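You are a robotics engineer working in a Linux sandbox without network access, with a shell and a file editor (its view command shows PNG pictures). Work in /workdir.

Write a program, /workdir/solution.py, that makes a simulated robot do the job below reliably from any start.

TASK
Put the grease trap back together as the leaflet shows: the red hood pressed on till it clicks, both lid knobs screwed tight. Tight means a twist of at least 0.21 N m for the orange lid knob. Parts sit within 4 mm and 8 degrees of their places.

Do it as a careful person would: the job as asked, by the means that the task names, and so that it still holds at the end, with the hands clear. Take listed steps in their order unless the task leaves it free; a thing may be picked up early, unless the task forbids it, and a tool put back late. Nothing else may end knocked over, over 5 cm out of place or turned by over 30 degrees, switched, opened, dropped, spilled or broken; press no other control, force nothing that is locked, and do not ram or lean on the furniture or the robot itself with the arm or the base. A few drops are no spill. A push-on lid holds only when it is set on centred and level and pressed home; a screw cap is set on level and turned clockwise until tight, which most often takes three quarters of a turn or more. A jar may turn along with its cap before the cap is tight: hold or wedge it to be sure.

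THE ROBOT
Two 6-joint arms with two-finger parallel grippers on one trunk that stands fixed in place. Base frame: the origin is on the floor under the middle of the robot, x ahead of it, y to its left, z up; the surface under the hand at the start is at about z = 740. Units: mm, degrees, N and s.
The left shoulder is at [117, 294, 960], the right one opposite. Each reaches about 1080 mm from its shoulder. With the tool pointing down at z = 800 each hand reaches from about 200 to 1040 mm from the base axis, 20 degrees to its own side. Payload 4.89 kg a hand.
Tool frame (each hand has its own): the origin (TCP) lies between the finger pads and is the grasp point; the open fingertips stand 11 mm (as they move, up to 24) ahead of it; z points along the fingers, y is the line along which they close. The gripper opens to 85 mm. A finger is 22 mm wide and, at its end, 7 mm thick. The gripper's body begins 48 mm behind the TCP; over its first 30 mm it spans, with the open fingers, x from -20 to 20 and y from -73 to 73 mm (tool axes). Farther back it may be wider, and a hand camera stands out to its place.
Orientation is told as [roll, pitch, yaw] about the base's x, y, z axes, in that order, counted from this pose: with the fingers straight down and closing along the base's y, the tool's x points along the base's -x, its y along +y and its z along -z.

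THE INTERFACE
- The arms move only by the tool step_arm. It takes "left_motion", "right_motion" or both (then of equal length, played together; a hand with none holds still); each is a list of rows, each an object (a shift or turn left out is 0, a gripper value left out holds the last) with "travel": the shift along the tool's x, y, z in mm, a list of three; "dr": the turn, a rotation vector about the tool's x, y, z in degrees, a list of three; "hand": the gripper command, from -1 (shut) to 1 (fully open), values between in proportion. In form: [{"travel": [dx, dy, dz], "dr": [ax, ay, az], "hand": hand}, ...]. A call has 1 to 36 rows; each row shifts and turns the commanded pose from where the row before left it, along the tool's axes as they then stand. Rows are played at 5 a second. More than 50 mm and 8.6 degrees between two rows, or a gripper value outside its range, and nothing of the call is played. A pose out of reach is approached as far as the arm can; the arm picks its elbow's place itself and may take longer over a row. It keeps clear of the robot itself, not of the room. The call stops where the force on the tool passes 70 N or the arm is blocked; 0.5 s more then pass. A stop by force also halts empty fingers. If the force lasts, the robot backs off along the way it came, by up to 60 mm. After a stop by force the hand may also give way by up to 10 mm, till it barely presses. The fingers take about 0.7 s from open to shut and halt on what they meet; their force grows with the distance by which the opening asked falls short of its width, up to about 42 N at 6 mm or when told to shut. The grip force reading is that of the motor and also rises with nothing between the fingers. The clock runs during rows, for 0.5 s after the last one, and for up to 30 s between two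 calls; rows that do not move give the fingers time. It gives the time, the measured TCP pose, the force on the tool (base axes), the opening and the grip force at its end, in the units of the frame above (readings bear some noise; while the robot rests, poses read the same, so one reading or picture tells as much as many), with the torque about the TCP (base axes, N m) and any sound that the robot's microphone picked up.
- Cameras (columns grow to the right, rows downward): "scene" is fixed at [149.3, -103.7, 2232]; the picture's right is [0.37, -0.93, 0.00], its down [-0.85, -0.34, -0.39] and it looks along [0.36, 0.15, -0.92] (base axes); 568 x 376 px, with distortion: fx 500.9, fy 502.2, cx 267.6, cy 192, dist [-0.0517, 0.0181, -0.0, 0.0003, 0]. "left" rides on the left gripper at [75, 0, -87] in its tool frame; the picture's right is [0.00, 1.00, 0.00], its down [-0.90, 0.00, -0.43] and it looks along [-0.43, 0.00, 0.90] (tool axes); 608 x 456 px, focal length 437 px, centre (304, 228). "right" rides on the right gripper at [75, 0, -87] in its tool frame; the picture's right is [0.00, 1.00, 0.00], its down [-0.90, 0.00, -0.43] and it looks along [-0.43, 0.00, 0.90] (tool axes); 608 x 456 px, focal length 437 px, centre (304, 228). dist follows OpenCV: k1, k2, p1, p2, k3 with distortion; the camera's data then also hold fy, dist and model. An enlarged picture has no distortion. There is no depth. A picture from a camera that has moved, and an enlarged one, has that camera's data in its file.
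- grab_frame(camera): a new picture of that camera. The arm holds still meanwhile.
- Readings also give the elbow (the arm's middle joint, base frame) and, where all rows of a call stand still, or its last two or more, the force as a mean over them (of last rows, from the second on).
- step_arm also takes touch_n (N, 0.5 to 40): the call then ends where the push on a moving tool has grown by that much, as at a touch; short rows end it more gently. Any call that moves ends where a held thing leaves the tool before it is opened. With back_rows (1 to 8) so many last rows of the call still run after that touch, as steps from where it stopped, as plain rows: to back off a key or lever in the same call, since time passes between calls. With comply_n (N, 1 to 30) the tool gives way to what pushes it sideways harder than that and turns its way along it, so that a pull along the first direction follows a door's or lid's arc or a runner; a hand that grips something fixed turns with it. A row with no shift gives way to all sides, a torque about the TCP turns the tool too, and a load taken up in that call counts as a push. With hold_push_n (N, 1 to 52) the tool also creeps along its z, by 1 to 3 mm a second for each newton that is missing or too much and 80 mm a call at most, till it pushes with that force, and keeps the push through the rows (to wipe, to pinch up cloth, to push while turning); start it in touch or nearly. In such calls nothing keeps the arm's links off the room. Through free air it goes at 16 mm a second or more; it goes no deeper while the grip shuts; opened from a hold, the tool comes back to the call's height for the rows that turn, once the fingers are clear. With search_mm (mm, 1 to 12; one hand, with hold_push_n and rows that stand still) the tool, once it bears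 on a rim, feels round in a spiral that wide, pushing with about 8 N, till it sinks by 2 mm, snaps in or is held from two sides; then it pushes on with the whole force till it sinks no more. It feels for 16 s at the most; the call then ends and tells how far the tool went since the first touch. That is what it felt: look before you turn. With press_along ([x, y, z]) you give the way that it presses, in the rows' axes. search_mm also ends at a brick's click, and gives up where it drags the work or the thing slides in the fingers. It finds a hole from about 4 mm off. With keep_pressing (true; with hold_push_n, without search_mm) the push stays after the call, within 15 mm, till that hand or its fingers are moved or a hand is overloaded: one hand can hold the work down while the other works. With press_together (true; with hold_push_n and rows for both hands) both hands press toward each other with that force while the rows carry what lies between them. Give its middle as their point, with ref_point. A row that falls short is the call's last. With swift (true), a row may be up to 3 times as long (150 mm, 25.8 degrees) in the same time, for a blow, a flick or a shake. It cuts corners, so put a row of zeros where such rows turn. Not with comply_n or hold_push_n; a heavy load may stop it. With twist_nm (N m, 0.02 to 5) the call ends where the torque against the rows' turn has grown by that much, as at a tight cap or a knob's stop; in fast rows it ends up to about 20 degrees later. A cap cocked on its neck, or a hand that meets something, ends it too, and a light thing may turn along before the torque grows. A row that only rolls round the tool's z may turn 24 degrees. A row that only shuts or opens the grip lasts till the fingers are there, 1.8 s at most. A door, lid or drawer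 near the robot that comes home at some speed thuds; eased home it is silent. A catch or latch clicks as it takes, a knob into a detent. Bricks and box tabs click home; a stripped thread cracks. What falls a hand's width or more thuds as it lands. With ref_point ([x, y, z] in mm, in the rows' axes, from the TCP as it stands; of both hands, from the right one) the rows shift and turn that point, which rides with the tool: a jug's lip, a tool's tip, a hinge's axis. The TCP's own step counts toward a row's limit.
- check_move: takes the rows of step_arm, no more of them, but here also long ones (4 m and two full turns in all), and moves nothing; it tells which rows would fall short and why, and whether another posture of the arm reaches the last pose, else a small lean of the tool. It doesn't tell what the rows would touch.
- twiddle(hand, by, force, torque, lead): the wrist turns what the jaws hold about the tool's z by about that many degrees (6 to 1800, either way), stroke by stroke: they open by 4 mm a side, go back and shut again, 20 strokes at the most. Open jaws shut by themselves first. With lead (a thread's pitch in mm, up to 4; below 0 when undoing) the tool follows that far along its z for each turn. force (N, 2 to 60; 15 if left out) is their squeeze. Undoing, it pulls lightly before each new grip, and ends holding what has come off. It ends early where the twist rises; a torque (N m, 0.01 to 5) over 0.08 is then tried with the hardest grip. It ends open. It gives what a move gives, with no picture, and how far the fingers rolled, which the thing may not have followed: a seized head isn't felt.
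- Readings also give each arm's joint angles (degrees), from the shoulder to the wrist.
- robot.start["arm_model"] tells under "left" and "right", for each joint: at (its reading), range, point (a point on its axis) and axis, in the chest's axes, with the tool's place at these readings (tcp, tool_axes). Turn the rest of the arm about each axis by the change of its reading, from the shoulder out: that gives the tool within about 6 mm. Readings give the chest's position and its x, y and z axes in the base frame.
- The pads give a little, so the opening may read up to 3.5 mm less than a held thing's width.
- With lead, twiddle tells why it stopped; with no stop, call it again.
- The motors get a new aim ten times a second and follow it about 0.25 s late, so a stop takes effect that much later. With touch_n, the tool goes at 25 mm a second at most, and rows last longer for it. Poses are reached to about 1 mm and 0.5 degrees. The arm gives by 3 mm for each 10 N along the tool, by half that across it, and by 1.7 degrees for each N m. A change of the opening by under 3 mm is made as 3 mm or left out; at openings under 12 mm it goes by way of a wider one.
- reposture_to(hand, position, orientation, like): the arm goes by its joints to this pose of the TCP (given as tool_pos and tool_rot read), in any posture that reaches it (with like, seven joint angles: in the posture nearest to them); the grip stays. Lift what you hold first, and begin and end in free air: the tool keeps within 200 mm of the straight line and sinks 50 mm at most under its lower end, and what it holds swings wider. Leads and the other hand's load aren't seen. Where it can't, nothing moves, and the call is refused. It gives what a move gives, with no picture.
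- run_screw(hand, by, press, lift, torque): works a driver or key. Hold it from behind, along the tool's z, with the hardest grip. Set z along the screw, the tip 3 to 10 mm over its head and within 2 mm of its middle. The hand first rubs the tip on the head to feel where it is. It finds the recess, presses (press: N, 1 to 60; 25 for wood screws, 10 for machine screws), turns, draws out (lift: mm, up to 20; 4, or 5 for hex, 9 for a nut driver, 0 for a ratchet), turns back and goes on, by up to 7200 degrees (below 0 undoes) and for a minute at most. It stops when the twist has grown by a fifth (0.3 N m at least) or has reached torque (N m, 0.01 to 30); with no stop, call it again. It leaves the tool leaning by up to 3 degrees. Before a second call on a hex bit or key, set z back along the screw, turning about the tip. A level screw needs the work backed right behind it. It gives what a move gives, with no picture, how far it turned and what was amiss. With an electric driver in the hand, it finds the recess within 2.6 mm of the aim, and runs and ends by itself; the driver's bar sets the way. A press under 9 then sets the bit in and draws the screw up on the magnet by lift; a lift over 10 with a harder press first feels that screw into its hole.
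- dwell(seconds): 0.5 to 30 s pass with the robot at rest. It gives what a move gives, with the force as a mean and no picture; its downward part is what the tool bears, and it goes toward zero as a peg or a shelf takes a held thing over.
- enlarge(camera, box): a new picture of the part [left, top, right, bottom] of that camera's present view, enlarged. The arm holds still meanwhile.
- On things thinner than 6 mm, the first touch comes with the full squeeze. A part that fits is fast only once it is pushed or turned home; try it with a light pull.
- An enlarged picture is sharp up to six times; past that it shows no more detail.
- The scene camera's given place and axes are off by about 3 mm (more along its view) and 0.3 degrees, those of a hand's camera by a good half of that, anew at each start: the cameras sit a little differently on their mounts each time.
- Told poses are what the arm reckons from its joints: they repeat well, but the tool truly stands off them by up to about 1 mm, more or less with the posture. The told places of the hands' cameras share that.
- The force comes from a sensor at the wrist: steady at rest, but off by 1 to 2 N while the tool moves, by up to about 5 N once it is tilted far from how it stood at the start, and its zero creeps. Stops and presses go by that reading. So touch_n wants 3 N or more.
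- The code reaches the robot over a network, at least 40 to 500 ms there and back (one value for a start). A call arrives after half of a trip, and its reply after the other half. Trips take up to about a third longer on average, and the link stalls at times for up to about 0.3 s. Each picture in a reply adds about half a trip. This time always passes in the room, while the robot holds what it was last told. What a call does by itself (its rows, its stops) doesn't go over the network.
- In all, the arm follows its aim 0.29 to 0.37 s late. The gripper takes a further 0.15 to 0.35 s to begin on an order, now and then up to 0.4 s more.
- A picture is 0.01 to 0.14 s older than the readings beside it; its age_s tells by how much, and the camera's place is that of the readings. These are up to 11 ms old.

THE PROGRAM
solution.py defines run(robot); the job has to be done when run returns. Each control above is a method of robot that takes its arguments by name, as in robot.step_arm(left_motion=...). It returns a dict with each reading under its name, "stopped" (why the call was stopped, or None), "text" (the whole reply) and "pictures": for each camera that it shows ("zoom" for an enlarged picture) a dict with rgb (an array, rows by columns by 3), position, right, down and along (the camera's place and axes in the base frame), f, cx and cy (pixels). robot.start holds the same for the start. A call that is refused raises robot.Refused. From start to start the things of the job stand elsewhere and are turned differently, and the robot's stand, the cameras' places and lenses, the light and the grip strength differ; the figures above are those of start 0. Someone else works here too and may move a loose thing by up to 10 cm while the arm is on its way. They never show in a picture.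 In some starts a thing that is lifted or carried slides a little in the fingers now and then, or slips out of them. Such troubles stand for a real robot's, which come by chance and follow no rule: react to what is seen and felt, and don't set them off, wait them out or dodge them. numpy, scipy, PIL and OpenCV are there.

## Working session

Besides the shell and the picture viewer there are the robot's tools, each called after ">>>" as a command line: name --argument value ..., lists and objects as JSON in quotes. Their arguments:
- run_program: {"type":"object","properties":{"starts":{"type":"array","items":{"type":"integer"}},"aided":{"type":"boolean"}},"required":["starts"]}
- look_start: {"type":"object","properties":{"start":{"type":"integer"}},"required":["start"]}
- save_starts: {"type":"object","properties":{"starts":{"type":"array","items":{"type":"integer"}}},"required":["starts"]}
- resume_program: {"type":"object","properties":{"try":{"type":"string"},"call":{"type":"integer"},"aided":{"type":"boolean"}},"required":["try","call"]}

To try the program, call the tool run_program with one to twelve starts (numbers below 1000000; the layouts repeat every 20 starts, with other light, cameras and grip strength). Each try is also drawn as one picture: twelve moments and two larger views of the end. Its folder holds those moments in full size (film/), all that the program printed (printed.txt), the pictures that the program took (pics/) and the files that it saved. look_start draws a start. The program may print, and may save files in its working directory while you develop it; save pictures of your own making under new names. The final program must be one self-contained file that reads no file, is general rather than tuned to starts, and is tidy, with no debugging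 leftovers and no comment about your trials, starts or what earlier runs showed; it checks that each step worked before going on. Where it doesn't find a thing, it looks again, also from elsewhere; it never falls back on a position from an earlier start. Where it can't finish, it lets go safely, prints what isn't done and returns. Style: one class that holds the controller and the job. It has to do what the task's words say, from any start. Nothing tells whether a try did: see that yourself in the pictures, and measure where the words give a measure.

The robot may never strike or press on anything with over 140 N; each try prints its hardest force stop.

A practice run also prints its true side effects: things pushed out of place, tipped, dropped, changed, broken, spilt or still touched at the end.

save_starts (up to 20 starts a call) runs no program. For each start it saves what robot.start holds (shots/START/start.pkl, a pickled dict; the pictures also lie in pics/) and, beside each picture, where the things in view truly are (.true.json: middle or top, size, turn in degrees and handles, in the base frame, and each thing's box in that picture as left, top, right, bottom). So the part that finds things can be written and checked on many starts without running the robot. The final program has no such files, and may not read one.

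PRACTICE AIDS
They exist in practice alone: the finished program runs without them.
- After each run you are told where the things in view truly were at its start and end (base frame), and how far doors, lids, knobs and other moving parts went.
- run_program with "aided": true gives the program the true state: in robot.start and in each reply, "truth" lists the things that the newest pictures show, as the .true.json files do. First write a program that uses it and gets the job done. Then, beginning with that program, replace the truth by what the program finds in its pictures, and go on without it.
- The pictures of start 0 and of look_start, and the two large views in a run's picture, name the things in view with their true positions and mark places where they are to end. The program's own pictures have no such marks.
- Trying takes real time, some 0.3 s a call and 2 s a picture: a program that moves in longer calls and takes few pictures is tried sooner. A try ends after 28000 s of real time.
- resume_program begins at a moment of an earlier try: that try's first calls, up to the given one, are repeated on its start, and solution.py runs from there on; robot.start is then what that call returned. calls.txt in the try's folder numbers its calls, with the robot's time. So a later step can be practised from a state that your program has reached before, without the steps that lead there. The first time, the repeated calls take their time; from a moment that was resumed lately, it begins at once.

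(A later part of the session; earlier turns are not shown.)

View /workdir/tmp/leaf.png

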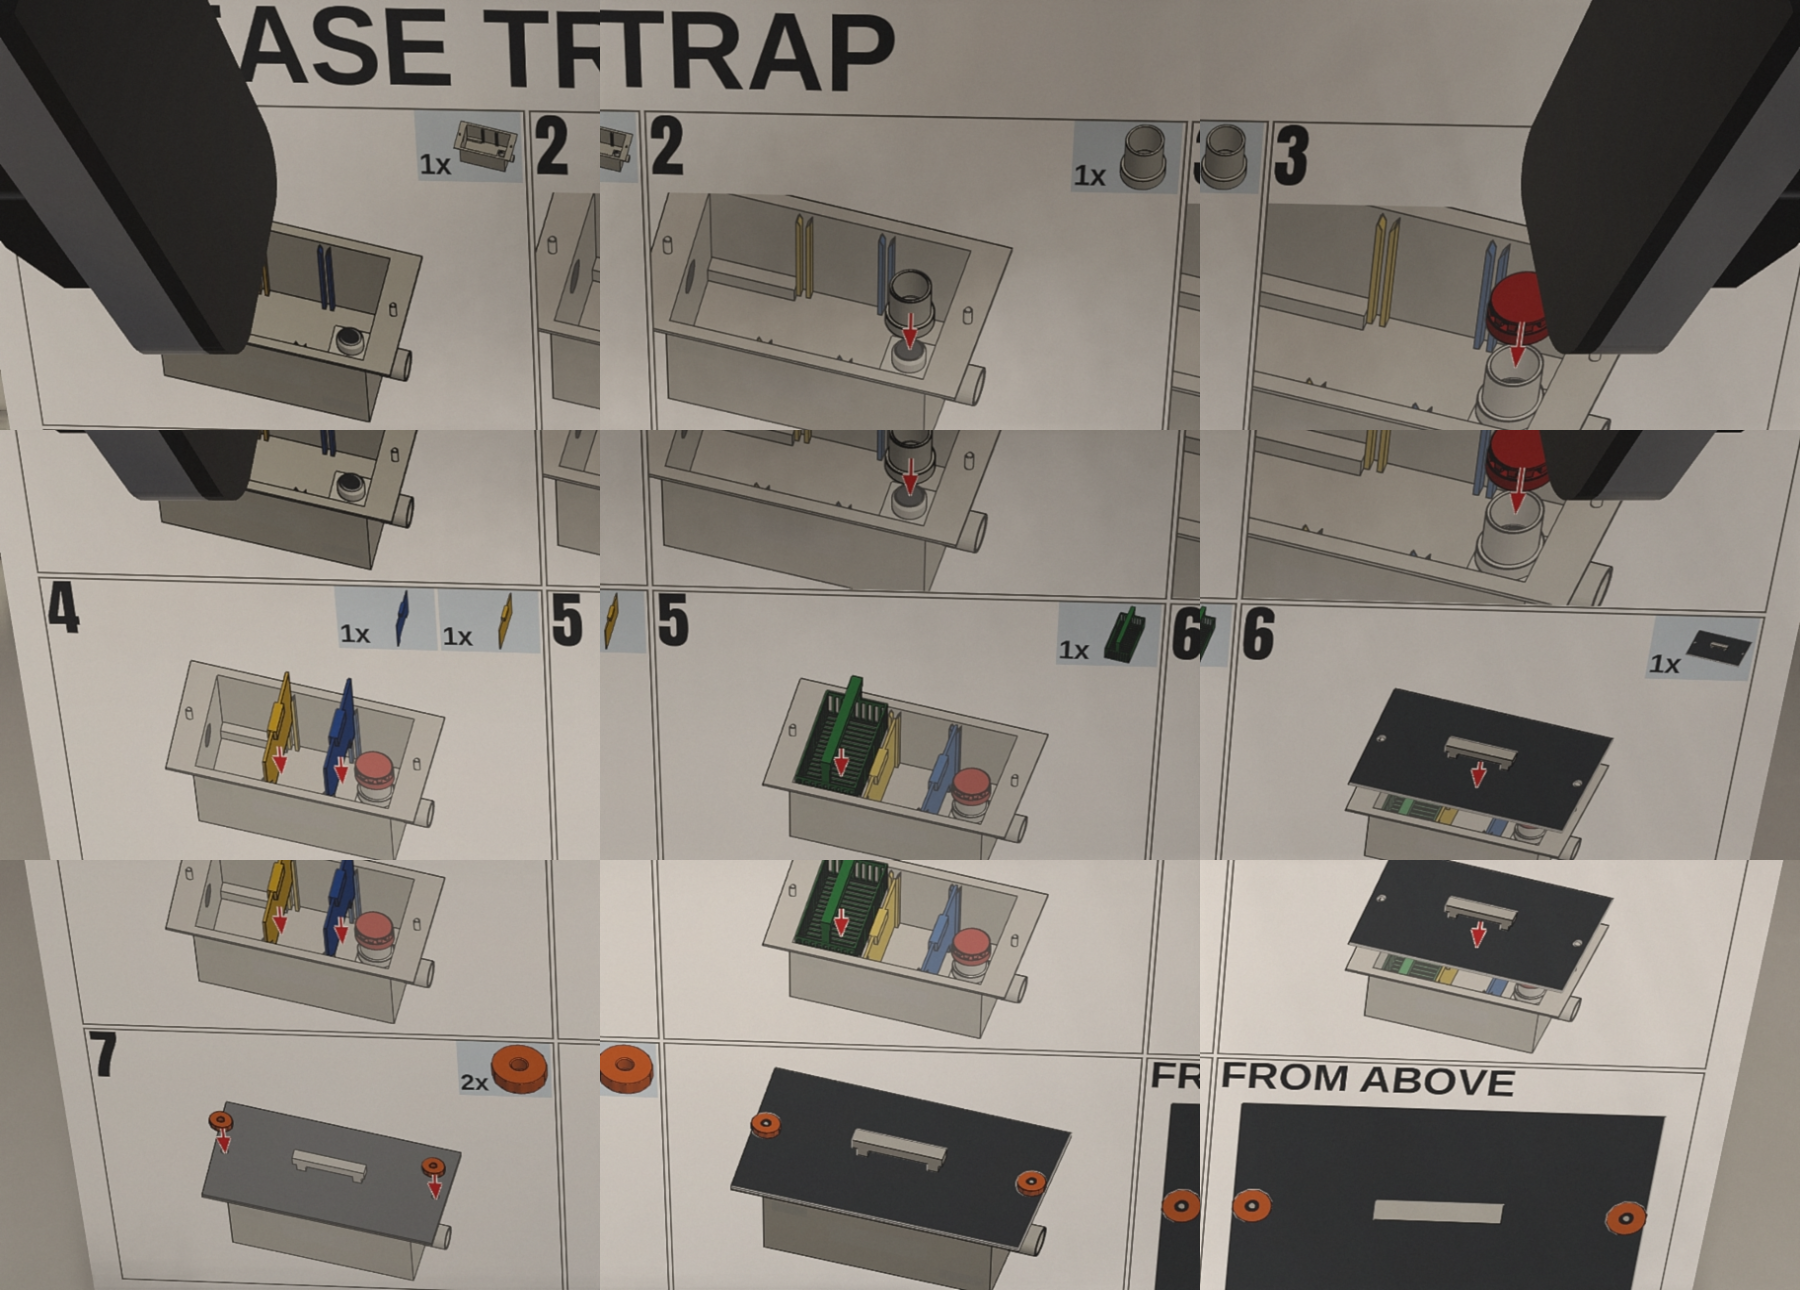

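```bash
cd /workdir && cat src/a_shapes.py src/b_vision.py
```

```text
"""Puts the grease trap back together in the leaflet's order: standpipe, hood,
the two plates, basket, lid and the two lid knobs.

Things are found by fitting their known edges to the pictures of the hand cameras.
Units are mm, degrees, N and N m; a pose is a 4x4 matrix. A thing's own frame lies
in the middle of its underside, with x along its length (the trap's x points to its
outlet) and y along the line on which the fingers close.
"""
import itertools
from contextlib import suppress
from functools import cache
from types import SimpleNamespace

import cv2
import numpy as np
from numpy.linalg import inv, norm
from scipy.spatial.transform import Rotation

TABLE = 740.0
HANDS = ("left", "right")
UP = np.array([0.0, 0.0, 1.0])


# ---------------------------------------------------------------- poses

def rigid(position=(0, 0, 0), turn=(0, 0, 0)):
    """A pose from a position and a rotation vector."""
    pose = np.eye(4)
    pose[:3, :3] = Rotation.from_rotvec(turn, degrees=True).as_matrix()
    pose[:3, 3] = position
    return pose


def upright(position=(0, 0, 0), yaw=0.0):
    return rigid(position, (0, 0, yaw))


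def pointing_down(position=(0, 0, 0), yaw=0.0, lean=0.0):
    """A tool pose; the camera faces along yaw, and lean swings the fingertips that way."""
    return upright(position, yaw) @ rigid(turn=(0, 180 - lean, 0))


def raised(pose, height):
    return rigid(height * UP) @ pose


def apply(pose, points):
    return np.asarray(points) @ pose[:3, :3].T + pose[:3, 3]


def turn_of(pose):
    return Rotation.from_matrix(pose[:3, :3]).as_rotvec(degrees=True)


def yaw_of(pose):
    return np.degrees(np.arctan2(-pose[0, 1], pose[1, 1]))


def lean_of(pose):
    return -np.degrees(np.arcsin(pose[2, 0]))


def wrap(angle, period=360.0):
    return (angle + period / 2) % period - period / 2


def apart(a, b):
    """The level distance between two poses."""
    return norm(a[:2, 3] - b[:2, 3])


def nearest_way(pose, like, is_round=False):
    """The pose of a thing that is alike both ways round, or all round, turned to be nearest to like."""
    turn = yaw_of(like) - yaw_of(pose)
    return pose @ upright(yaw=turn if is_round else turn - wrap(turn, 180))


def centred(held):
    """A part's pose in the tool frame once the pads have closed on it."""
    pitch = np.degrees(np.arctan2(held[0, 2], held[2, 2]))
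    return rigid(held[:3, 3] * (1, 0, 1), (0, pitch, 0))


# ---------------------------------------------------------------- shapes
# An edge sample is a row: point, tangent, the normals of its two faces, and whether
# it also shows where both faces are in view.

def box(half_x, half_y, low, high, x=0.0, y=0.0):
    return np.array([[x - half_x, y - half_y, low], [x + half_x, y + half_y, high]], float)


def corners(solid):
    return np.array(list(itertools.product(*solid.T)))


def line(a, b, normal_1=UP, normal_2=UP, crease=True):
    a, b = np.array(a, float), np.array(b, float)
    length = norm(b - a)
    count = int(np.clip(length / 6, 5, 24))
    along = (np.arange(count)[:, None] + 1) / (count + 1)
    rest = np.r_[(b - a) / length, normal_1, normal_2, crease]
    return np.c_[a + along * (b - a), np.tile(rest, (count, 1))]


def loop(half_x, half_y, z):
    """A rectangle on a top face."""
    ends = [(-half_x, -half_y, z), (half_x, -half_y, z), (half_x, half_y, z), (-half_x, half_y, z)]
    return np.vstack([line(ends[i - 1], ends[i]) for i in range(4)])


def block(solid, crease=True):
    """The edges of a box, save the very short ones."""
    edges, unit = [], np.eye(3)
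    for axis, side_1, side_2 in itertools.product(range(3), (0, 1), (0, 1)):
        i, j = (axis + 1) % 3, (axis + 2) % 3
        ends = solid.copy()
        ends[:, i], ends[:, j] = solid[side_1, i], solid[side_2, j]
        if norm(ends[1] - ends[0]) >= 4 and (crease or axis < 2):
            edges.append(line(*ends, unit[i] * (2 * side_1 - 1), unit[j] * (2 * side_2 - 1), crease))
    return np.vstack(edges)


def ring(radius, z, x=0.0, half=0):
    """A circle on a top face; or, with half 1 or -1, the near or far half of one, wherever it is seen from."""
    angle = np.linspace(0, 2 * np.pi, int(np.clip(3 * radius, 16, 60)), endpoint=False)
    out = np.c_[np.cos(angle), np.sin(angle), 0 * angle]
    normal = half * out if half else np.tile(UP, (len(angle), 1))
    return np.c_[radius * out + (x, 0, z), np.cross(UP, out), normal, normal, np.ones(len(angle))]


def lathed(rims):
    """The edges of a round body from its rims (radius and height); of its many side lines, two show in any view."""
    rings = [ring(radius, z, half=1) for radius, z in rims]
    rings[0][:, 9:12], rings[-1][:, 9:12] = -UP, UP
    sides = np.vstack([line((min(r, s), 0, low), (min(r, s), 0, high), (1, -0.133, 0), (1, 0.133, 0), crease=False)
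                       for (r, low), (s, high) in zip(rims, rims[1:])])
    return np.vstack(rings + [moved(upright(yaw=yaw), sides) for yaw in range(0, 360, 15)])


def moved(pose, edges):
    directions = edges[:, 3:12].reshape(-1, 3) @ pose[:3, :3].T
    return np.c_[apply(pose, edges[:, :3]), directions.reshape(-1, 9), edges[:, 12]]


def shape(name, solids, edges, level, marks, colour, is_round=False, is_square=True, is_slatted=False, outline=None,
          variants=(), foot=0.0, **more):
    """level: the height of the outline that is searched for; marks: points of the thing's colour;
    is_square: whether its solids tell which edges are hidden; is_slatted: whether the search goes by its
    silhouette alone; variants: other poses to try round a poor match; foot: the height at which it is stored."""
    solids, edges = np.array(solids), np.vstack(edges)
    if outline is None:
        outline = edges[(abs(edges[:, 2] - level) < 1.5) & (edges[:, 5] == 0)]
    return SimpleNamespace(name=name, solids=solids, edges=edges, level=level, outline=outline, colour=colour,
                           marks={colour: marks} if colour else marks, is_round=is_round, variants=variants,
                           screens=solids if is_square and not is_round else solids[:0],
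                           is_slatted=is_slatted, top=solids[:, 1, 2].max(), foot=foot, **more)


def screened(thing, pose, others):
    """The thing at a pose, partly hidden by others: pairs of thing and pose, all square to it."""
    boxes = [np.sort(apply(inv(pose) @ at, solid), axis=0) for other, at in others for solid in other.solids]
    return SimpleNamespace(**{**vars(thing), "screens": np.array([*thing.screens, *boxes])})


def part(name, colour, solids, edges, level, marks, width, tips, seat, entry, margin=24.0, **more):
    """width: between the fingers; tips: height of the fingertips on the part; margin: extra opening
    to take it; seat: its pose in the trap; entry: height in the trap at which it starts to go in."""
    return shape(name, solids, edges, level, marks, colour, width=width, tips=tips, seat=seat, entry=entry,
                 margin=margin, **more)


def fingertip(width):
    """How far the fingertips stand ahead of the TCP at an opening."""
    return 24.7 - 57.2 * (1 - np.sqrt(1 - (width / 114.3 - 0.094) ** 2))


def hold(fingertips, width, yaw=0.0, lean=0.0, then=None):
    """A hold on a fallen part, for a quarter turn after which it rests the way then, or else for a plain shift."""
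    grasp = pointing_down(fingertips, yaw, -33 if then else lean) @ rigid(-fingertip(width) * UP)
    return SimpleNamespace(grasp=grasp, width=width, then=then)


def flipped(lying, edges, level, marks, fingertips):
    thing = lying.holds[0].then
    return shape(thing.name, thing.solids, edges, level, marks, thing.colour, is_round=True, tips=0,
                 holds=[hold(fingertips, thing.width, then=lying)])


def on_its_side(thing, colour, rims, droop, fingertips):
    radius, half = max(rims)[0], thing.top / 2
    pose = rigid((0, 0, radius - droop / 4), (0, 90 + droop, 0)) @ rigid(-half * UP)
    outline = [line((low - half, side * min(r, s), 0), (high - half, side * min(r, s), 0))
               for (r, low), (s, high) in zip(rims, rims[1:]) for side in (-1, 1)]
    outline += [line((z - half, -r, 0), (z - half, r, 0)) for r, z in (rims[0], rims[-1])]
    return shape(thing.name, [box(half, radius, 0, 2 * radius)], [moved(pose, lathed(rims))], radius,
                 ring(half / 2, 1.7 * radius), colour, is_square=False, outline=np.vstack(outline), tips=0,
                 variants=[rigid((x * half, 0, 0)) for x in (-0.4, -0.2, 0.2, 0.4)],
                 holds=[hold(fingertips, thing.width, then=thing), hold(fingertips, thing.width, lean=10)])


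def plate(name, colour, height, slot):
    sheet, tab = box(79.6, 2, 0, height - 1), box(24.7, 5.8, height - 19, height - 0.5)
    rim = [edge for edge in block(sheet) if abs(edge[0]) > tab[1, 0] or edge[2] < tab[0, 2]]
    return part(name, colour, [sheet, tab], [rim, block(tab)], height - 1,
                line((-70, 0, height - 1), (70, 0, height - 1)), width=12, tips=height - 18,
                seat=upright((slot, 0, 4), 90), entry=RIM, foot=6,
                variants=[rigid(height * UP, (tilt, 0, 0)) @ rigid(-height * UP) for tilt in (-5, -2.5, 2.5, 5)])


SHEET, RIM, LID_TOP, STUD_TOP = 4.0, 135.0, 139.0, 155.0
STUD_X, SPIGOT_X = 147.0, 90.0
SLOTS = {"yellow": -34.0, "blue": 46.0}
THREAD_PITCH = 1.25

WALLS = [box(129, 1.5, 0, RIM, y=s * 82.5) for s in (-1, 1)] + [box(1.5, 84, 0, RIM, x=s * 127.5) for s in (-1, 1)]
FLANGE = [solid for s in (-1, 1)
          for solid in (box(162, 7, RIM - 2, RIM, y=s * 88), box(18, 95, RIM - 2, RIM, x=s * 144))]
STUDS = [box(4, 4, RIM, STUD_TOP, x=s * STUD_X) for s in (-1, 1)]
GUIDES = [box(6.9, 4.5, 60, 129, x=x, y=s * 76.5) for x in SLOTS.values() for s in (-1, 1)]
TRAP = shape("trap", [box(129, 84, 0, SHEET)] + WALLS + FLANGE + STUDS,
             [loop(126, 81, RIM - 0.3), loop(162, 94.8, RIM - 0.3), ring(12.3, 62.3, SPIGOT_X)]
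             + [line((x, y, 125), (x, y, 75)) for guide in GUIDES for x in guide[:, 0]
                for y in guide[:, 1] if abs(y) < 75],
             RIM, {colour: np.array([(x + side, y, z) for side in (-5, 5) for y in (-74, 74) for z in (110, 120)])
                   for colour, x in SLOTS.items()}, None)
STUD = shape("stud", [box(4, 4, 0, 16)], [ring(3.3, 16, half=-1)], 16, ring(1.5, 16), "bright", is_round=True)

PIPE = part("standpipe", "bright", [box(20, 20, 0, 58)],
            [ring(20, 57.8), ring(17, 57.8), ring(23.3, 0, half=1), ring(23.3, 15.3, half=1)],
            58, ring(18.5, 58), width=40, tips=32, seat=upright((SPIGOT_X, 0, 44)), entry=62,
            is_round=True)
HOOD = part("hood", "red", [box(24, 24, 0, 26)],
            [ring(23.9, 25.2), ring(24.9, 0.3, half=1), ring(24.9, 13.6, half=1)],
            25, ring(16, 26), width=50, tips=3, seat=upright((SPIGOT_X, 0, 92)), entry=102,
            is_round=True, margin=20)
BAFFLE = plate("blue baffle", "blue", 127, SLOTS["blue"])
WEIR = plate("yellow weir plate", "yellow", 109, SLOTS["yellow"])
BASKET = part("basket", "green", [box(77, 40, 0, 56), box(76.6, 6.9, 90, 103.3)],
              [block(box(77, 40, 0, 56)), block(box(76.6, 6.9, 90, 103.3))], 56,
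              line((-70, 0, 104), (70, 0, 104)), width=14, tips=85, seat=upright((-83.7, 0, 22), 90), entry=RIM)
LID = part("lid", "dark", [box(162, 95, 0, 4), box(49, 9, 24, 37)],
           [block(box(162, 95, 0, 4), crease=False), loop(48.9, 8.5, 37.5)]
           + [ring(4.7, 4, s * STUD_X) for s in (-1, 1)],
           4, loop(110, 65, 4), width=18, tips=19, seat=upright((0, 0, RIM)), entry=STUD_TOP)
KNOB = part("lid knob", "orange", [box(15, 15, 0, 17)],
            [ring(15.6, 17), ring(4.4, 16.3), ring(15.7, 5.5, half=1)], 17, ring(10, 17),
            width=32, tips=4, seat=upright((0, 0, LID_TOP + 4.5)), entry=STUD_TOP, is_round=True)
KNOB_SEATS = [rigid((s * STUD_X, 0, 0)) @ KNOB.seat for s in (-1, 1)]
SEATED_LID = screened(LID, LID.seat, [(KNOB, seat) for seat in KNOB_SEATS])

LYING_PIPE = on_its_side(PIPE, "pale", [(23.3, 0), (23.3, 15.3), (20, 58)], 5, (5, 0, 15))
LYING_HOOD = on_its_side(HOOD, "red", [(24.9, 0), (24.9, 13.6), (23.9, 25.5)], 4, (-1, 0, 20))
LYING_KNOB = on_its_side(KNOB, "orange", [(9.3, 0), (15.6, 5.5), (15.6, 17)], 0, (1, 0, 11.5))
FLIPPED_HOOD = flipped(LYING_HOOD, [ring(24.9, 26), ring(20.5, 26)], 26, ring(22.5, 26), (-3, 0, 13))
FLIPPED_KNOB = flipped(LYING_KNOB, [ring(15.6, 11.5), ring(9.3, 17), ring(4.4, 17)], 11.5, ring(7, 17), (-1, 0, 7.5))
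BASKET_SIDE = [box(28, 77, 0, 80), box(6.7, 76.6, 33, 47, x=68.6)]
BASKET_ROOF = moved(rigid(turn=(0, 35, 0)), block(box(28, 77, 0, 80, x=-28)))
BASKET_SHIFTS = [rigid((x, y, 0)) for x in (-16, -8, 0, 8, 16) for y in (-7, 0, 7)]
LYING_BASKET = shape(BASKET.name, BASKET_SIDE, [block(solid) for solid in BASKET_SIDE], 55,
                     line((68.6, -70, 47), (68.6, 70, 47)), "green", is_slatted=True, tips=0,
                     outline=moved(rigid((22, 0, 0)), loop(53, 80, 55)), variants=BASKET_SHIFTS,
                     holds=[hold((29.5, side * 74, 33), 6, then=BASKET) for side in (-1, 1)]
                     + [hold((0, 0, 58), 56, yaw) for yaw in (-90, 90)])
PROPPED_BASKET = shape(BASKET.name, [box(52, 77, 0, 98, x=6)], [BASKET_ROOF], 55, BASKET_ROOF[BASKET_ROOF[:, 2] > 65],
                       "green", is_square=False, is_slatted=True, outline=loop(46, 80, 55), variants=BASKET_SHIFTS)
FALLEN = (LYING_PIPE, LYING_HOOD, LYING_KNOB, LYING_BASKET, PROPPED_BASKET, FLIPPED_HOOD, FLIPPED_KNOB)
PARTS = (PIPE, HOOD, BAFFLE, WEIR, BASKET, LID, KNOB)
STAND = np.array([box(76, 45, 0, 32)])
FINGER_HALF_WIDTH = 11.0


def finger_boxes(width):
    """The fingers and their links, in the tool frame."""
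    tip, gap = fingertip(width), width / 2
    sizes = [(11.5, 0, 8, tip - 40, tip + 0.5), (13, 4, 17, tip - 50, tip - 8),
             (16, 0, 28, tip - 60, tip - 32), (20, 10, 40, -60, tip - 44)]
    return [box(x, (far - near) / 2, low, high, y=s * (gap + (near + far) / 2))
            for x, near, far, low, high in sizes for s in (-1, 1)]


@cache
def hand_points(width):
    """Points over the outside of the fingers, the gripper's body, the wrist and the camera."""
    body = [box(20, 70, -78, -48), box(42, 60, -150, -78), box(40, 40, -280, -150), box(25, 25, -115, -66, x=75)]
    grids = [np.meshgrid(*[np.linspace(a, b, 2 + int((b - a) / 25)) for a, b in solid.T])
             for solid in finger_boxes(width) + body]
    return np.vstack([np.reshape(grid, (3, -1)).T for grid in grids])


def grasp_of(thing, lean):
    """The tool's pose in a part's frame as it holds that part."""
    middle = thing.tips + min(8.0, 0.4 * (thing.top - thing.tips)) + 5 * np.sin(np.radians(abs(lean)))
    beyond = (middle - thing.tips - FINGER_HALF_WIDTH * np.sin(np.radians(abs(lean)))) / np.cos(np.radians(lean))
    return pointing_down((0, 0, middle), 0, lean) @ rigid((0, 0, beyond - fingertip(thing.width)))


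def release_of(way, grip):
    """The tool's pose on a fallen part as it is set down again, after the shift or quarter turn of that hold."""
    if grip.then is None:
        return grip.grasp
    return rigid(grip.then.solids[0].mean(axis=0), (0, -80, 0)) @ rigid(-way.solids[0].mean(axis=0)) @ grip.grasp


def hover_height(thing):
    """How far over its seat a part hangs clear of the trap."""
    return max(thing.entry, RIM) + 10 - thing.seat[2, 3]


def clearance(points, obstacles):
    """The least distance from the points to the obstacles, which are pairs of pose and boxes."""
    least = np.inf
    for pose, solids in obstacles:
        local = apply(inv(pose), points)[:, None]
        outside = np.maximum(np.maximum(solids[:, 0] - local, local - solids[:, 1]), 0)
        least = min(least, norm(outside, axis=2).min())
    return least


# ---------------------------------------------------------------- seeing

HUES = {"red": (-20, 12), "orange": (13, 33), "yellow": (36, 64), "green": (85, 170), "blue": (195, 245)}

# How far a fit may stray from its first guess: x, y, z and the turns about them, in the thing's frame.
STANDING = (30, 30, 0.4, 0.03, 0.03, 20)
TILTED = (30, 30, 0.4, 1, 0.03, 20)
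NEARLY_KNOWN = (3, 3, 0.4, 0.03, 0.03, 1.5)
ANY_HEIGHT = (30, 30, 5, 0.03, 0.03, 20)
IN_HAND = (1.0, 0.5, 1.5, 0.1, 0.1, 0.2)
SLIDING = (0.05, 0.2, 1.5, 0.05, 0.05, 0.1)
CAMERA_PLAY = (2, 2, 2, 0.25, 0.25, 0.25)


def edge_directions(image, blur, faint):
    """The doubled direction of a picture's edges: of length 1 where they run clear and straight."""
    dx, dy = (cv2.Sobel(image, -1, *order, scale=1 / 8) for order in ((1, 0), (0, 1)))
    xx, yy, xy = (cv2.GaussianBlur((a * b).sum(axis=2), (0, 0), blur) for a, b in ((dx, dx), (dy, dy), (dx, dy)))
    return np.dstack([yy - xx, -2 * xy]) / (xx + yy + faint)[..., None]


def doubled(directions):
    angle = 2 * np.arctan2(directions[:, 1], directions[:, 0])
    return np.c_[np.cos(angle), np.sin(angle)]


def make_view(picture, camera, covers):
    """A picture made ready for measuring; covers are the point sets of things that block the view."""
    rgb = picture["rgb"].astype(np.float32)
    view = SimpleNamespace(image=cv2.GaussianBlur(rgb, (0, 0), 0.8), pose=camera, f=picture["f"],
                           centre=np.array([picture["cx"], picture["cy"]]) - 0.5)
    view.directions = edge_directions(view.image, 1.5, 0.01)
    view.usable = np.zeros(rgb.shape[:2], np.uint8)
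    view.usable[3:-3, 3:-3] = 1
    hide(view, covers)
    hue, saturation, value = cv2.split(cv2.cvtColor(view.image / 255, cv2.COLOR_RGB2HSV))
    hue = (hue + 60) % 360 - 60
    view.colours = {name: (hue > low) & (hue < high) & (value > 0.08)
                    & (saturation > (0.35 if name in ("green", "blue") else 0.5))
                    for name, (low, high) in HUES.items()}
    span = np.ones((int(view.f / 40) | 1,) * 2, np.uint8)
    view.colours["bright"] = (saturation < 0.4) & (value > 1.06 * cv2.morphologyEx(value, cv2.MORPH_OPEN, span))
    view.colours["dark"] = (saturation < 0.4) & (value < 0.65 * np.percentile(value[view.usable > 0], 90))
    view.colours["pale"] = (saturation < 0.4) & ~view.colours["dark"]
    return view


def hide(view, covers):
    for points in covers:
        hull = cv2.convexHull(np.clip(project(view, points), -9999, 9999).round().astype(np.int32))
        cv2.fillConvexPoly(view.usable, hull, 0)


def project(view, points):
    local = apply(inv(view.pose), points)
    return view.f * local[:, :2] / np.maximum(local[:, 2:], 1) + view.centre


def lookup(mask, pixels):
    """The mask's values at these pixels; False outside the picture."""
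    column, row = pixels.round().astype(int).T
    inside = (column >= 0) & (column < mask.shape[1]) & (row >= 0) & (row < mask.shape[0])
    return inside & (mask[row * inside, column * inside] > 0)


def in_sight(view, thing, pose, points):
    """Which of the thing's points neither its own boxes nor the hand hide."""
    ray = (apply(inv(pose), view.pose[:3, 3]) - points)[:, None] + 1e-9
    low = (thing.screens[:, 0] + 0.6 - points[:, None]) / ray
    high = (thing.screens[:, 1] - 0.6 - points[:, None]) / ray
    enters, leaves = np.minimum(low, high).max(axis=2), np.maximum(low, high).min(axis=2)
    hidden = ((enters < leaves) & (leaves > 0)).any(axis=1)
    return ~hidden & lookup(view.usable, project(view, apply(pose, points)))


def visible_edges(view, thing, pose):
    edges = thing.edges
    to_eye = apply(inv(pose), view.pose[:3, 3]) - edges[:, :3]
    first, second = ((edges[:, k:k + 3] * to_eye).sum(axis=1) > 0 for k in (6, 9))
    edges = edges[(first ^ second) | (first & (edges[:, 12] > 0))]
    return edges[in_sight(view, thing, pose, edges[:, :3])]


def match_edges(view, pose, edges, span):
    """For each edge sample: its normal in the picture, how far along it the picture's edge
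    lies, whether there is one within the span (pixels), and whether the two truly agree."""
    pixels = project(view, apply(pose, edges[:, :3]))
    tangent = project(view, apply(pose, edges[:, :3] + 0.1 * edges[:, 3:6])) - pixels
    tangent /= norm(tangent, axis=1, keepdims=True) + 1e-9
    normal = tangent[:, ::-1] * (-1, 1)
    steps = np.arange(-span - 1, span + 1.1, 0.5)
    grid = pixels[:, None] + steps[:, None] * normal[:, None]
    profile = sum(cv2.remap(view.image, (grid + side * tangent[:, None]).astype(np.float32), None,
                            cv2.INTER_LINEAR, borderMode=cv2.BORDER_REPLICATE) for side in (-2, 0, 2)) / 3
    slope = norm(profile[:, 2:] - profile[:, :-2], axis=2)
    before, here, after, steps = slope[:, :-2], slope[:, 1:-1], slope[:, 2:], steps[2:-2]
    peaks = ((here > before) & (here >= after) & (here > 3)) * np.sqrt(here) * np.exp(-(steps / span) ** 2)
    best = np.arange(len(edges)), peaks.argmax(axis=1)
    bend = np.minimum(before[best] - 2 * here[best] + after[best], -1e-6)
    miss, found = steps[best[1]] + np.clip(0.25 * (before[best] - after[best]) / bend, -0.3, 0.3), peaks[best] > 0
    column, row = pixels.round().astype(int).T
    is_parallel = (view.directions[row, column] * doubled(tangent)).sum(axis=1) > 0.35
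    return normal, miss, found, found & (abs(miss) < 1.2) & is_parallel


def fit(thing, guess, views, play, spans=(8, 5, 3, 2, 1.5), camera_play=None):
    """Moves a thing from its guessed pose till its edges lie on those of the views. With
    camera_play the camera's seat on the hand is fitted too, and the views are put right.
    Gives the pose, the share of the edges that were found, and the camera's shift."""
    play = np.r_[play, camera_play or np.full(6, 1e-4)]
    if thing.is_round:
        play[5] = 1e-4
    state, cameras, support = np.zeros(12), [view.pose for view in views], 0.0
    pose, shift = guess, np.eye(4)
    for span in np.repeat(spans, 2):
        matrix, vector, hits = np.diag(play ** -2.0), -state * play ** -2.0, []
        for view in views:
            edges = visible_edges(view, thing, pose)
            if len(edges) < 8:
                continue
            normal, miss, found, agrees = match_edges(view, pose, edges, span)
            to_camera = inv(view.pose) @ pose
            seen = apply(to_camera, edges[:, :3])
            pull = np.c_[normal, -(normal * seen[:, :2]).sum(axis=1) / seen[:, 2]] * view.f / seen[:, 2:]
            local = pull @ to_camera[:3, :3]
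            rows = np.c_[local, np.radians(np.cross(edges[:, :3], local)), -pull, -np.radians(np.cross(seen, pull))]
            weight = found / (1 + (3 * miss / span) ** 2) * min(1.0, 120 / len(edges)) * 4 / span ** 2
            matrix += rows.T @ (rows * weight[:, None])
            vector += rows.T @ (miss * weight)
            hits.extend(agrees)
        if not hits:
            break
        state += np.linalg.solve(matrix, vector)
        pose, support = guess @ rigid(state[:3], state[3:6]), np.mean(hits)
        if camera_play:
            shift = rigid(state[6:9], state[9:])
            for view, camera in zip(views, cameras):
                view.pose = camera @ shift
    return SimpleNamespace(pose=pose, support=support, shift=shift)


def paint_share(view, thing, pose):
    """The share of a thing's marks in view that have their colour."""
    hits = []
    for colour, points in thing.marks.items():
        points = points[in_sight(view, thing, pose, points[:, :3]), :3]
        near = cv2.dilate(view.colours[colour].astype(np.uint8), np.ones((3, 3), np.uint8))
        hits.extend(lookup(near, project(view, apply(pose, points))))
    return np.mean(hits) if len(hits) > 3 else 0.0


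def rate(view, thing, result):
    """A sighting: the thing, its fitted pose and a score by its edges and its colours."""
    score = result.support * paint_share(view, thing, result.pose)
    return SimpleNamespace(thing=thing, pose=result.pose, score=score)


def best_first(sightings):
    """The best sighting at each place, in the order of their scores."""
    kept = []
    for sighting in sorted(sightings, key=lambda sighting: -sighting.score):
        if all(apart(sighting.pose, better.pose) > 15 for better in kept):
            kept.append(sighting)
    return kept


def edge_field(view, thing, origin, size, cell):
    """The picture laid flat on the level of origin, as the doubled direction of its edges."""
    to_camera = inv(view.pose)
    lens = np.array([[view.f, 0, view.centre[0]], [0, view.f, view.centre[1]], [0, 0, 1]])
    warp = lens @ np.c_[to_camera[:3, :2] * cell, apply(to_camera, origin)]

    def flat(image):
        return cv2.warpPerspective(image, warp, (size, size), flags=cv2.INTER_LINEAR | cv2.WARP_INVERSE_MAP)

    image, gate = view.image, cv2.erode(flat(view.usable), np.ones((5, 5), np.uint8))
    if thing.colour:
        paint = cv2.dilate(view.colours[thing.colour].astype(np.uint8), np.ones((9, 9), np.uint8))
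        gate &= flat(paint)
        if thing.is_slatted:
            image = np.dstack([255.0 * cv2.erode(paint, np.ones((9, 9), np.uint8))] * 3).astype(np.float32)
    return edge_directions(flat(cv2.GaussianBlur(image, (0, 0), cell / 3)), 1.0, 20) * gate[..., None]


def outline_places(view, thing, floor, middle, radius, count):
    """The poses within a square round middle at which the thing's outline best matches the picture."""
    outline = thing.outline
    extent = norm(outline[:, :2], axis=1).max()
    cell = float(np.clip(extent / 40, min(1.5, extent / 8), 3.0))
    half, reach = int(extent / cell) + 2, int(radius / cell)
    origin = np.r_[middle[:2] - (half + reach) * cell, floor + thing.level]
    field = edge_field(view, thing, origin, 2 * (half + reach) + 1, cell)
    if not field.any():
        return []
    left, top, width, height = cv2.boundingRect(field.any(axis=2).astype(np.uint8))
    left, top = max(0, left - half), max(0, top - half)
    field = field[top:top + height + 2 * half + 1, left:left + width + 2 * half + 1]
    if min(field.shape[:2]) <= 2 * half:
        return []
    best, best_yaw = -1.0, 0.0
    for yaw in [0] if thing.is_round else range(0, 180, 3):
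        spin = upright(yaw=yaw)
        column, row = (apply(spin, outline[:, :3])[:, :2] / cell + half).round().astype(int).T
        template = np.zeros((2 * half + 1, 2 * half + 1, 2), np.float32)
        np.add.at(template, (row, column), doubled(apply(spin, outline[:, 3:6])) / len(outline))
        score = cv2.matchTemplate(field, template, cv2.TM_CCORR)
        best_yaw, best = np.where(score > best, yaw, best_yaw), np.maximum(score, best)
    places = []
    for _ in range(count):
        _, score, _, (column, row) = cv2.minMaxLoc(best)
        if score < 0.25:
            break
        position = origin[:2] + (np.array([column + left, row + top]) + half) * cell
        places.append(upright((*position, floor), best_yaw[row, column]))
        cv2.circle(best, (column, row), int(min(20, extent) / cell), -1.0, -1)
    return places


def find(view, thing, floor, near=None):
    """Sightings of a thing that stands at the height floor, best first."""
    if near is None:
        axis, eye = view.pose[:3, 2], view.pose[:3, 3]
        middle, radius = eye + axis * (floor - eye[2]) / axis[2], eye[2] - floor
    else:
        middle, radius = near[:3, 3], 160
    found = []
    if near is not None:
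        found.append(rate(view, thing, fit(thing, raised(near, floor - near[2, 3]), [view], STANDING)))
    for place in outline_places(view, thing, floor, middle, radius, 8):
        for guess in [place] if thing.is_round else [place, place @ upright(yaw=180)]:
            if paint_share(view, thing, guess) > 0.2:
                rated = [rate(view, thing, fit(thing, guess, [view], STANDING, (5, 3, 2)))]
                if 0.15 < rated[0].score < 0.7:
                    rated += [rate(view, thing, fit(thing, guess @ variant, [view], TILTED, (5, 3, 2)))
                              for variant in thing.variants]
                found += rated
    return best_first(found)
```

```bash
cd /workdir && cat src/c_arm.py && sed -n 1,330p src/d_job.py
```

```text
# ---------------------------------------------------------------- the arms

SIDE = {"left": 1, "right": -1}
CAMERA = rigid((75, 0, -87), (0, -25.5, 0)) @ upright(yaw=90)
MIN_STRETCH, MAX_STRETCH, MAX_ROLL = 178.0, 808.0, 160.0
CLEAR_HEIGHT = TABLE + 190
OPEN, SHUT, LET_GO = 85.0, 0.0, 8.0
LOOKOUTS = ((-45, 360, -10), (0, 360, -10), (45, 360, -10), (30, 560, 0), (5, 560, 0), (-20, 560, 0), (-45, 560, 0))


def shoulder(hand):
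    return np.array([60.0, 420.0 * SIDE[hand], 960.0])


def posture(hand, pose):
    """How far the arm is stretched at a tool pose, and how far its last joint is rolled."""
    wrist = pose[:3, 3] - 242 * pose[:3, 2] - shoulder(hand)
    heading = np.arctan2(wrist[1], wrist[0]) + SIDE[hand] * np.arcsin(134 / max(134, norm(wrist[:2])))
    ahead = np.array([np.cos(heading), np.sin(heading), 0])
    link = np.cross(pose[:3, 2], np.cross(UP, ahead))
    end = wrist - 100 * link / norm(link)
    return np.hypot(end @ ahead, end[2]), wrap(yaw_of(pose) - np.degrees(heading))


def within_reach(hand, pose):
    """The pose, drawn toward the shoulder as far as need be."""
    inward = (shoulder(hand) - pose[:3, 3]) * (1, 1, 0)
    while (excess := posture(hand, pose)[0] - MAX_STRETCH) > 0:
        pose = rigid(inward / norm(inward) * (excess + 0.1)) @ pose
    return pose


def lookout(hand, bearing, distance, lean=0.0, height=380.0):
    """A pose high over the table; the bearing counts toward the hand's own side."""
    yaw = bearing * SIDE[hand]
    position = apply(upright(shoulder(hand), yaw), (distance, 0, 0))
    return pointing_down((*position[:2], TABLE + height), yaw, lean)


def viewpoint(hand, pose, height, back=0.0, roll=0.0):
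    """A tool pose over a place on the table, drawn back toward the shoulder."""
    way = pose[:3, 3] - shoulder(hand)
    yaw = np.degrees(np.arctan2(way[1], way[0]))
    position = apply(upright((*pose[:2, 3], TABLE), yaw), (-back, 0, height))
    return pointing_down(position, yaw + roll)


def between(start, goal, step, degrees=8.0):
    """Evenly spaced poses after start, up to goal."""
    shift, turn = goal[:3, 3] - start[:3, 3], turn_of(inv(start) @ goal)
    count = int(np.ceil(max(norm(shift) / step, norm(turn) / degrees) - 1e-6))
    return [rigid(shift * k / count) @ start @ rigid(turn=turn * k / count) for k in range(1, count + 1)]


def sweep(hand, start, goal, step):
    """Like between, but turning the way round that the last joint allows."""
    rolled = posture(hand, goal)[1] - posture(hand, start)[1]
    turn = rolled + wrap(yaw_of(goal) - yaw_of(start) - rolled)
    middle = pointing_down((start[:3, 3] + goal[:3, 3]) / 2, yaw_of(start) + turn / 2,
                           (lean_of(start) + lean_of(goal)) / 2)
    return between(start, middle, step) + between(middle, goal, step)


def arrival(start, goal):
    """A path that ends with a turn of the wrist, whose last joint ignores very small orders."""
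    aside = upright(goal[:3, 3], 3) @ rigid(-goal[:3, 3]) @ goal
    return between(start, aside, 20) + between(aside, goal, 20, 1.5)


def effort(hand, pose, needed_rise, wanted_rise):
    """How awkward a pose is for an arm that has to rise from it; infinite if it can't."""
    stretch, roll = posture(hand, pose)
    needed, wanted = (posture(hand, raised(pose, rise))[0] for rise in (needed_rise, wanted_rise))
    if abs(roll) > MAX_ROLL or stretch < MIN_STRETCH or max(stretch, needed) > MAX_STRETCH:
        return np.inf
    return (roll / 90) ** 2 + max(0, 250 - stretch, wanted - 740) / 40 + max(0, wanted - MAX_STRETCH) / 4


# ---------------------------------------------------------------- the job

ATTEMPTS = 7
FOUND, LIKELY, SURE = 0.45, 0.58, 0.68
NUDGES = ((0, 0), (1.3, 0), (-1.3, 0))
BACK_OFF = rigid((0, 0, -70))
TWIST_AIMED, TWIST_NEEDED = 0.38, 0.29


class Trouble(Exception):
    """A step didn't work out."""


def new_item(thing):
    """A thing on the table: the way it rests and its pose there, its seat in the trap
    once it is put in, and the places where the fingers found nothing."""
    return SimpleNamespace(thing=thing, way=thing, pose=None, seat=None, empty=[], is_lost=False, has_fallen=False)


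def cheapest(plans):
    best = min(plans, key=lambda plan: plan.cost)
    if best.cost == np.inf:
        raise Trouble(f"no hand can bring the {best.thing.name} to its place")
    return best


class GreaseTrapJob:
    """The controller and the job. A plan tells how one hand takes an item and sets it on its seat."""

    def __init__(self, robot):
        self.robot = robot
        self.readings = robot.start
        self.aim = {hand: self.tool(hand) for hand in HANDS}
        self.camera_shift = {}
        self.parked = set()
        self.blocked = []
        self.carrying = None
        self.clicked = False
        self.stand = None
        self.trap, *self.items = [new_item(thing) for thing in (TRAP, *PARTS, KNOB)]

    def run(self):
        to_do = list(self.items)
        try:
            self.persist(self.survey)
            for item in self.items:
                self.clicked = False
                plan = self.persist(self.place, item)
                if item.thing is HOOD:
                    self.persist(self.press_hood, plan)
                if item.thing is KNOB:
                    self.persist(self.screw_knob, plan)
                to_do.pop(0)
            print("The grease trap is back together.")
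        except Trouble:
            print("Not done:", ", ".join(item.thing.name for item in to_do))
        for hand in HANDS:
            with suppress(Trouble):
                self.persist(self.park, hand)

    def persist(self, step, *arguments):
        """Does a step; after trouble, lets go safely and tries again."""
        for _ in range(ATTEMPTS):
            try:
                return step(*arguments)
            except Trouble as trouble:
                print(f"Trouble: {trouble}.")
                self.put_back()
        raise Trouble("out of attempts")

    # ------------------------------------------------------------ moving

    def tool(self, hand):
        pose = rigid(self.readings[f"{hand}_tool_pos"])
        pose[:3, :3] = Rotation.from_euler("xyz", self.readings[f"{hand}_tool_rot"], degrees=True).as_matrix()
        return pose @ pointing_down()

    def width(self, hand):
        return self.readings[f"{hand}_grip_width"]

    def is_gripping(self, plan):
        return abs(self.width(plan.hand) - plan.width) < 3.5

    def step(self, hand, rows, **options):
        self.parked.discard(hand)
        try:
            self.readings = self.robot.step_arm(**{f"{hand}_motion": rows}, **options)
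        except self.robot.Refused as refusal:
            raise Trouble(refusal) from refusal
        self.clicked |= any(sound in str(self.readings.get("heard")) for sound in ("snap", "click"))
        return self.readings["stopped"]

    def track(self, hand, expected=None):
        """Keeps account of the commanded pose, round which the measured one scatters."""
        pose = self.tool(hand)
        if expected is not None:
            miss = inv(expected) @ pose
            if norm(miss[:3, 3]) < 1.8 and norm(turn_of(miss)) < 0.9:
                pose = expected @ rigid(0.3 * miss[:3, 3], 0.3 * turn_of(miss))
        self.aim[hand] = pose

    def follow(self, hand, path, opening=None, opening_row=0, **guard):
        """Plays a path of poses, one a row. Tells whether a guard ended it early."""
        path = path + (path[-1:] or [self.aim[hand]]) * 2
        for first in range(0, len(path), 36):
            poses = path[first:first + 36]
            moves = [inv(a) @ b for a, b in zip([self.aim[hand]] + poses, poses)]
            rows = [{"travel": move[:3, 3].round(3).tolist(), "dr": turn_of(move).round(3).tolist()} for move in moves]
            if opening is not None and 0 <= opening_row - first < 36:
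                rows[opening_row - first]["hand"] = 2 * opening / OPEN - 1
            stopped = self.step(hand, rows, **guard)
            self.track(hand, None if stopped else poses[-1])
            if self.carrying and not self.is_gripping(self.carrying):
                raise Trouble(f"the {self.carrying.thing.name} left the fingers")
            if stopped and not guard:
                raise Trouble(stopped)
            if stopped:
                return True
        return False

    def move(self, hand, goal, step=25.0, **options):
        return self.follow(hand, between(self.aim[hand], goal, step), **options)

    def travel(self, hand, goal, opening=None):
        """Goes to the goal with the other hand out of the way."""
        self.park(HANDS[hand == "left"])
        self.fly(hand, goal, opening)

    def fly(self, hand, goal, opening=None):
        """Goes to the goal, or as near as the arm reaches, over the top of everything."""
        low = CLEAR_HEIGHT + (self.carrying.grasp[2, 3] if self.carrying else 25)
        up, over = (raised(pose, max(0.0, low - pose[2, 3])) for pose in (self.aim[hand], goal))
        rise, path = between(self.aim[hand], up, 30), [self.aim[hand]]
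        for pose in rise + sweep(hand, up, over, 42) + between(over, goal, 30):
            path += between(path[-1], within_reach(hand, pose), 49, 8.5)
        self.follow(hand, path[1:], opening, len(rise))

    def park(self, hand):
        if hand not in self.parked:
            self.fly(hand, lookout(hand, 40, 460), OPEN)
            self.parked.add(hand)

    def set_opening(self, hand, opening):
        self.step(hand, [{"hand": 2 * opening / OPEN - 1}])

    def push_down(self, hand, force, **options):
        down = self.tool(hand)[:3, :3].T @ -UP
        self.step(hand, [{}] * 8, hold_push_n=force, press_along=down.tolist(), **options)
        self.track(hand)

    # ------------------------------------------------------------ looking

    def look(self, hand):
        picture = self.robot.grab_frame(camera=hand)["pictures"][hand]
        tool = rigid(self.readings[f"{hand}_tool_pos"])
        tool[:3, :3] = np.array([picture["right"], picture["down"], picture["along"]]).T @ CAMERA[:3, :3].T
        covers = [apply(tool, corners(solid)) for solid in finger_boxes(self.width(hand))]
        view = make_view(picture, tool @ CAMERA @ self.camera_shift.get(hand, np.eye(4)), covers)
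        view.tool = tool
        return view

    def put_in(self):
        return [(item.thing, item.seat) for item in self.items if item.seat is not None]

    def landmark(self):
        """What now shows of the trap, and the pose of that in the trap."""
        if any(thing is LID for thing, _ in self.put_in()):
            return SEATED_LID, LID.seat
        return screened(TRAP, np.eye(4), self.put_in()), np.eye(4)

    def pose_of(self, item):
        return item.pose if item.seat is None else self.trap.pose @ item.seat

    def sightings(self, view, item, near=None):
        """Where the item may be in a view, best first."""
        found = self.trap_sightings(view, near) if item is self.trap else self.part_sightings(view, item, near)
        return best_first(sighting for sighting in found if sighting.score >= FOUND)

    def trap_sightings(self, view, near):
        thing, offset = self.landmark()
        for sighting in find(view, thing, TABLE + offset[2, 3], near):
            pose = sighting.pose @ inv(offset)
            sighting.thing, sighting.pose = TRAP, nearest_way(pose, self.trap.pose) if thing is SEATED_LID else pose
            yield sighting

    def part_sightings(self, view, item, near):
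        thing, ways, floors = item.thing, [item.thing], [item.thing.foot]
        is_racked = thing.foot and self.stand is not None and not item.has_fallen
        home, radius = (self.stand, 200) if is_racked else (self.trap.pose, 750)
        elsewhere = [(pose, np.array([box(8, 8, -10, 20)])) for pose in item.empty]
        elsewhere += [(self.pose_of(twin), thing.solids) for twin in self.items
                      if twin is not item and twin.thing is thing and twin.pose is not None]
        if item.has_fallen:
            ways += [way for way in FALLEN if way.name == thing.name]
            if near is not None and clearance([(*near[:2, 3], TABLE + 1)], self.obstacles(item)) == 0:
                floors = [max(thing.foot, SHEET)]
            floors += [thing.entry, RIM if thing is not KNOB else LID_TOP]
        else:
            elsewhere.append((self.trap.pose, np.array([box(150, 85, 0, RIM)])))
        for way, floor in itertools.product(ways, floors):
            for sighting in find(view, way, TABLE + floor, near):
                if way is not thing and way.is_round:  # Upside down, a knob also shows the edges of an upright one.
                    sighting.score += 0.1
                if apart(sighting.pose, home) < (radius if floor == floors[0] else 200) \
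                        and clearance([raised(sighting.pose, 5)[:3, 3]], elsewhere) > 0:
                    yield sighting

    def survey(self):
        """Looks over the table with both hands and finds the trap and every part."""
        views = []
        for hand, place in itertools.product(HANDS, LOOKOUTS):
            self.travel(hand, lookout(hand, *place), OPEN)
            views.append(self.look(hand))
        self.stand = None
        for item in [self.trap] + self.items:
            found = best_first(sighting for view in views for sighting in self.sightings(view, item))
            item.pose = found[0].pose if found else self.stand if item.thing.foot else None
            if not found or found[0].score < SURE:
                self.search(item)
            if item.thing.foot:  # The two plates stand side by side.
                middle = item.pose if self.stand is None else (item.pose + self.stand) / 2
                self.stand = upright((*middle[:2, 3], TABLE), yaw_of(item.pose))

    def search(self, item):
        """Finds an item: first round the place where it was last seen, then all over the table."""
        if item.pose is not None and self.inspect(item, item.pose):
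            return
        for aside, hand, (bearing, distance, lean) in itertools.product((-1, 1), HANDS, LOOKOUTS):
            self.travel(hand, lookout(hand, bearing + 10 * aside, distance, lean + 8 * aside), OPEN)
            if any(self.inspect(item, sighting.pose) for sighting in self.sightings(self.look(hand), item)[:2]):
                return
        raise Trouble(f"the {item.thing.name} is nowhere to be seen")

    def inspect(self, item, near):
        """Looks for the item round a pose, from several sides; it is there once it shows where it was expected."""
        hand = min(HANDS, key=lambda hand: apart(near, rigid(shoulder(hand))) + 100 * (hand in self.parked))
        height = 240 + 0.5 * (item.thing.top + item.thing.solids[..., 0].max())
        for roll in (0, 70, -70, 20):
            self.travel(hand, viewpoint(hand, near, height, 30, roll), OPEN)
            for best in self.sightings(self.look(hand), item, near)[:1]:
                if best.score >= (LIKELY if roll else SURE) and norm((best.pose - near)[:3, 3]) < 8:
                    item.way, item.pose, item.is_lost = best.thing, best.pose, False
                    return True
                near = best.pose if best.score >= LIKELY else near
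        return False

    def lose(self, item):
        item.is_lost = True
        raise Trouble(f"the {item.thing.name} is not where it was")

    def calibrate(self, hand):
        """Finds how the camera truly sits on the hand, from views of the trap with the wrist turned."""
        views = []
        for back, height, roll in ((170, 350, 0), (0, 390, -115), (0, 390, 0), (0, 390, 115)):
            self.travel(hand, viewpoint(hand, self.trap.pose, height, back, roll), OPEN)
            views.append(self.look(hand))
        thing, offset = self.landmark()
        found = best_first(sighting for view in views for sighting in self.sightings(view, self.trap, self.trap.pose))
        pose = found[0].pose if found else self.trap.pose
        pose = upright((*pose[:2, 3], TABLE), yaw_of(pose))
        result = fit(thing, pose @ offset, views, STANDING, (12, 8, 5, 3, 2, 1.5), CAMERA_PLAY)
        if result.support < LIKELY:
            self.lose(self.trap)
        self.camera_shift[hand], self.trap.pose = result.shift, result.pose @ inv(offset)

    def sight_trap(self, view):
        """Brings the pose of the trap, which stands loose, up to date; tells whether it is still about there."""
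        thing, offset = self.landmark()
        result = fit(thing, self.trap.pose @ offset, [view], NEARLY_KNOWN)
        if result.support > LIKELY:
            self.trap.pose = result.pose @ inv(offset)
        return result.support > LIKELY

    def sight_stud(self, view, seat):
        """Corrects the trap's pose by the stud under a knob's seat, round which the lid has some play."""
        expected = self.trap.pose @ rigid((*seat[:2, 3], LID_TOP))
        result = fit(STUD, expected, [view], NEARLY_KNOWN, (4, 3, 2, 1.5))
        if result.support > SURE and apart(result.pose, expected) < 2.5:
            self.trap.pose = rigid((result.pose - expected)[:3, 3]) @ self.trap.pose

    def sight_held(self, view, plan):
        """Takes account of how far the held part has slid up or down in the fingers."""
        seen = view.tool @ plan.seen
        unmoved, *moved = [fit(plan.thing, raised(seen, height), [view], SLIDING, (4, 2))
                           for height in sorted(range(-20, 15, 2), key=abs)]
        best = max(moved, key=lambda result: result.support)
        if best.support < unmoved.support + 0.12:
            best = unmoved
        slide = rigid((inv(seen) @ best.pose)[2, 3] * UP)
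        if abs(slide[2, 3]) > 1.2:
            plan.held, plan.seen = plan.held @ slide, plan.seen @ slide

    def sits(self, hand, item, seat):
        """Looks, from several sides if need be, whether a part sits on that seat."""
        around = [(thing, at) for thing, at in [(TRAP, np.eye(4))] + self.put_in() if not thing.is_round]
        thing = screened(item.thing, seat, [pair for pair in around if pair[0] is not item.thing])
        for roll in (0, -50, 50, 0):
            expected = self.trap.pose @ seat
            overhead = pointing_down((*expected[:2, 3], TABLE + 280), yaw_of(self.aim[hand]), lean_of(self.aim[hand]))
            self.travel(hand, viewpoint(hand, expected, 330, 0, roll) if roll else overhead, OPEN)
            view = self.look(hand)
            is_as_before = self.sight_trap(view)
            if item.thing is LID and is_as_before:  # The open trap's flange has the lid's outline.
                return False
            if item.thing is not LID and not is_as_before:
                self.search(self.trap)
                continue
            seen = rate(view, thing, fit(thing, self.trap.pose @ seat, [view], ANY_HEIGHT, (4, 3, 2, 1.5)))
            error = inv(self.trap.pose @ seat) @ seen.pose
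            if seen.score > FOUND and norm(error[:2, 3]) < 4 and -8 < error[2, 3] < 4 and abs(yaw_of(error)) < 4:
                return True
        return False

    # ------------------------------------------------------------ planning

    def obstacles(self, item):
        return [(self.trap.pose, TRAP.solids), (self.stand, STAND)] + [
            (self.pose_of(other), other.thing.solids) for other in self.items if other is not item]

    def free_seats(self, thing):
        if thing is not KNOB:
            return [thing.seat]
        return [seat for seat in KNOB_SEATS if all(apart(seat, taken) > 1 for _, taken in self.put_in())]

    def cost_of(self, hand, item, pose, grasp, opening, needed_rise):
        """How awkward it is to have the hand on a part at that pose."""
        tool = pose @ grasp
        cost = effort(hand, tool, needed_rise, CLEAR_HEIGHT - pose[2, 3])
```

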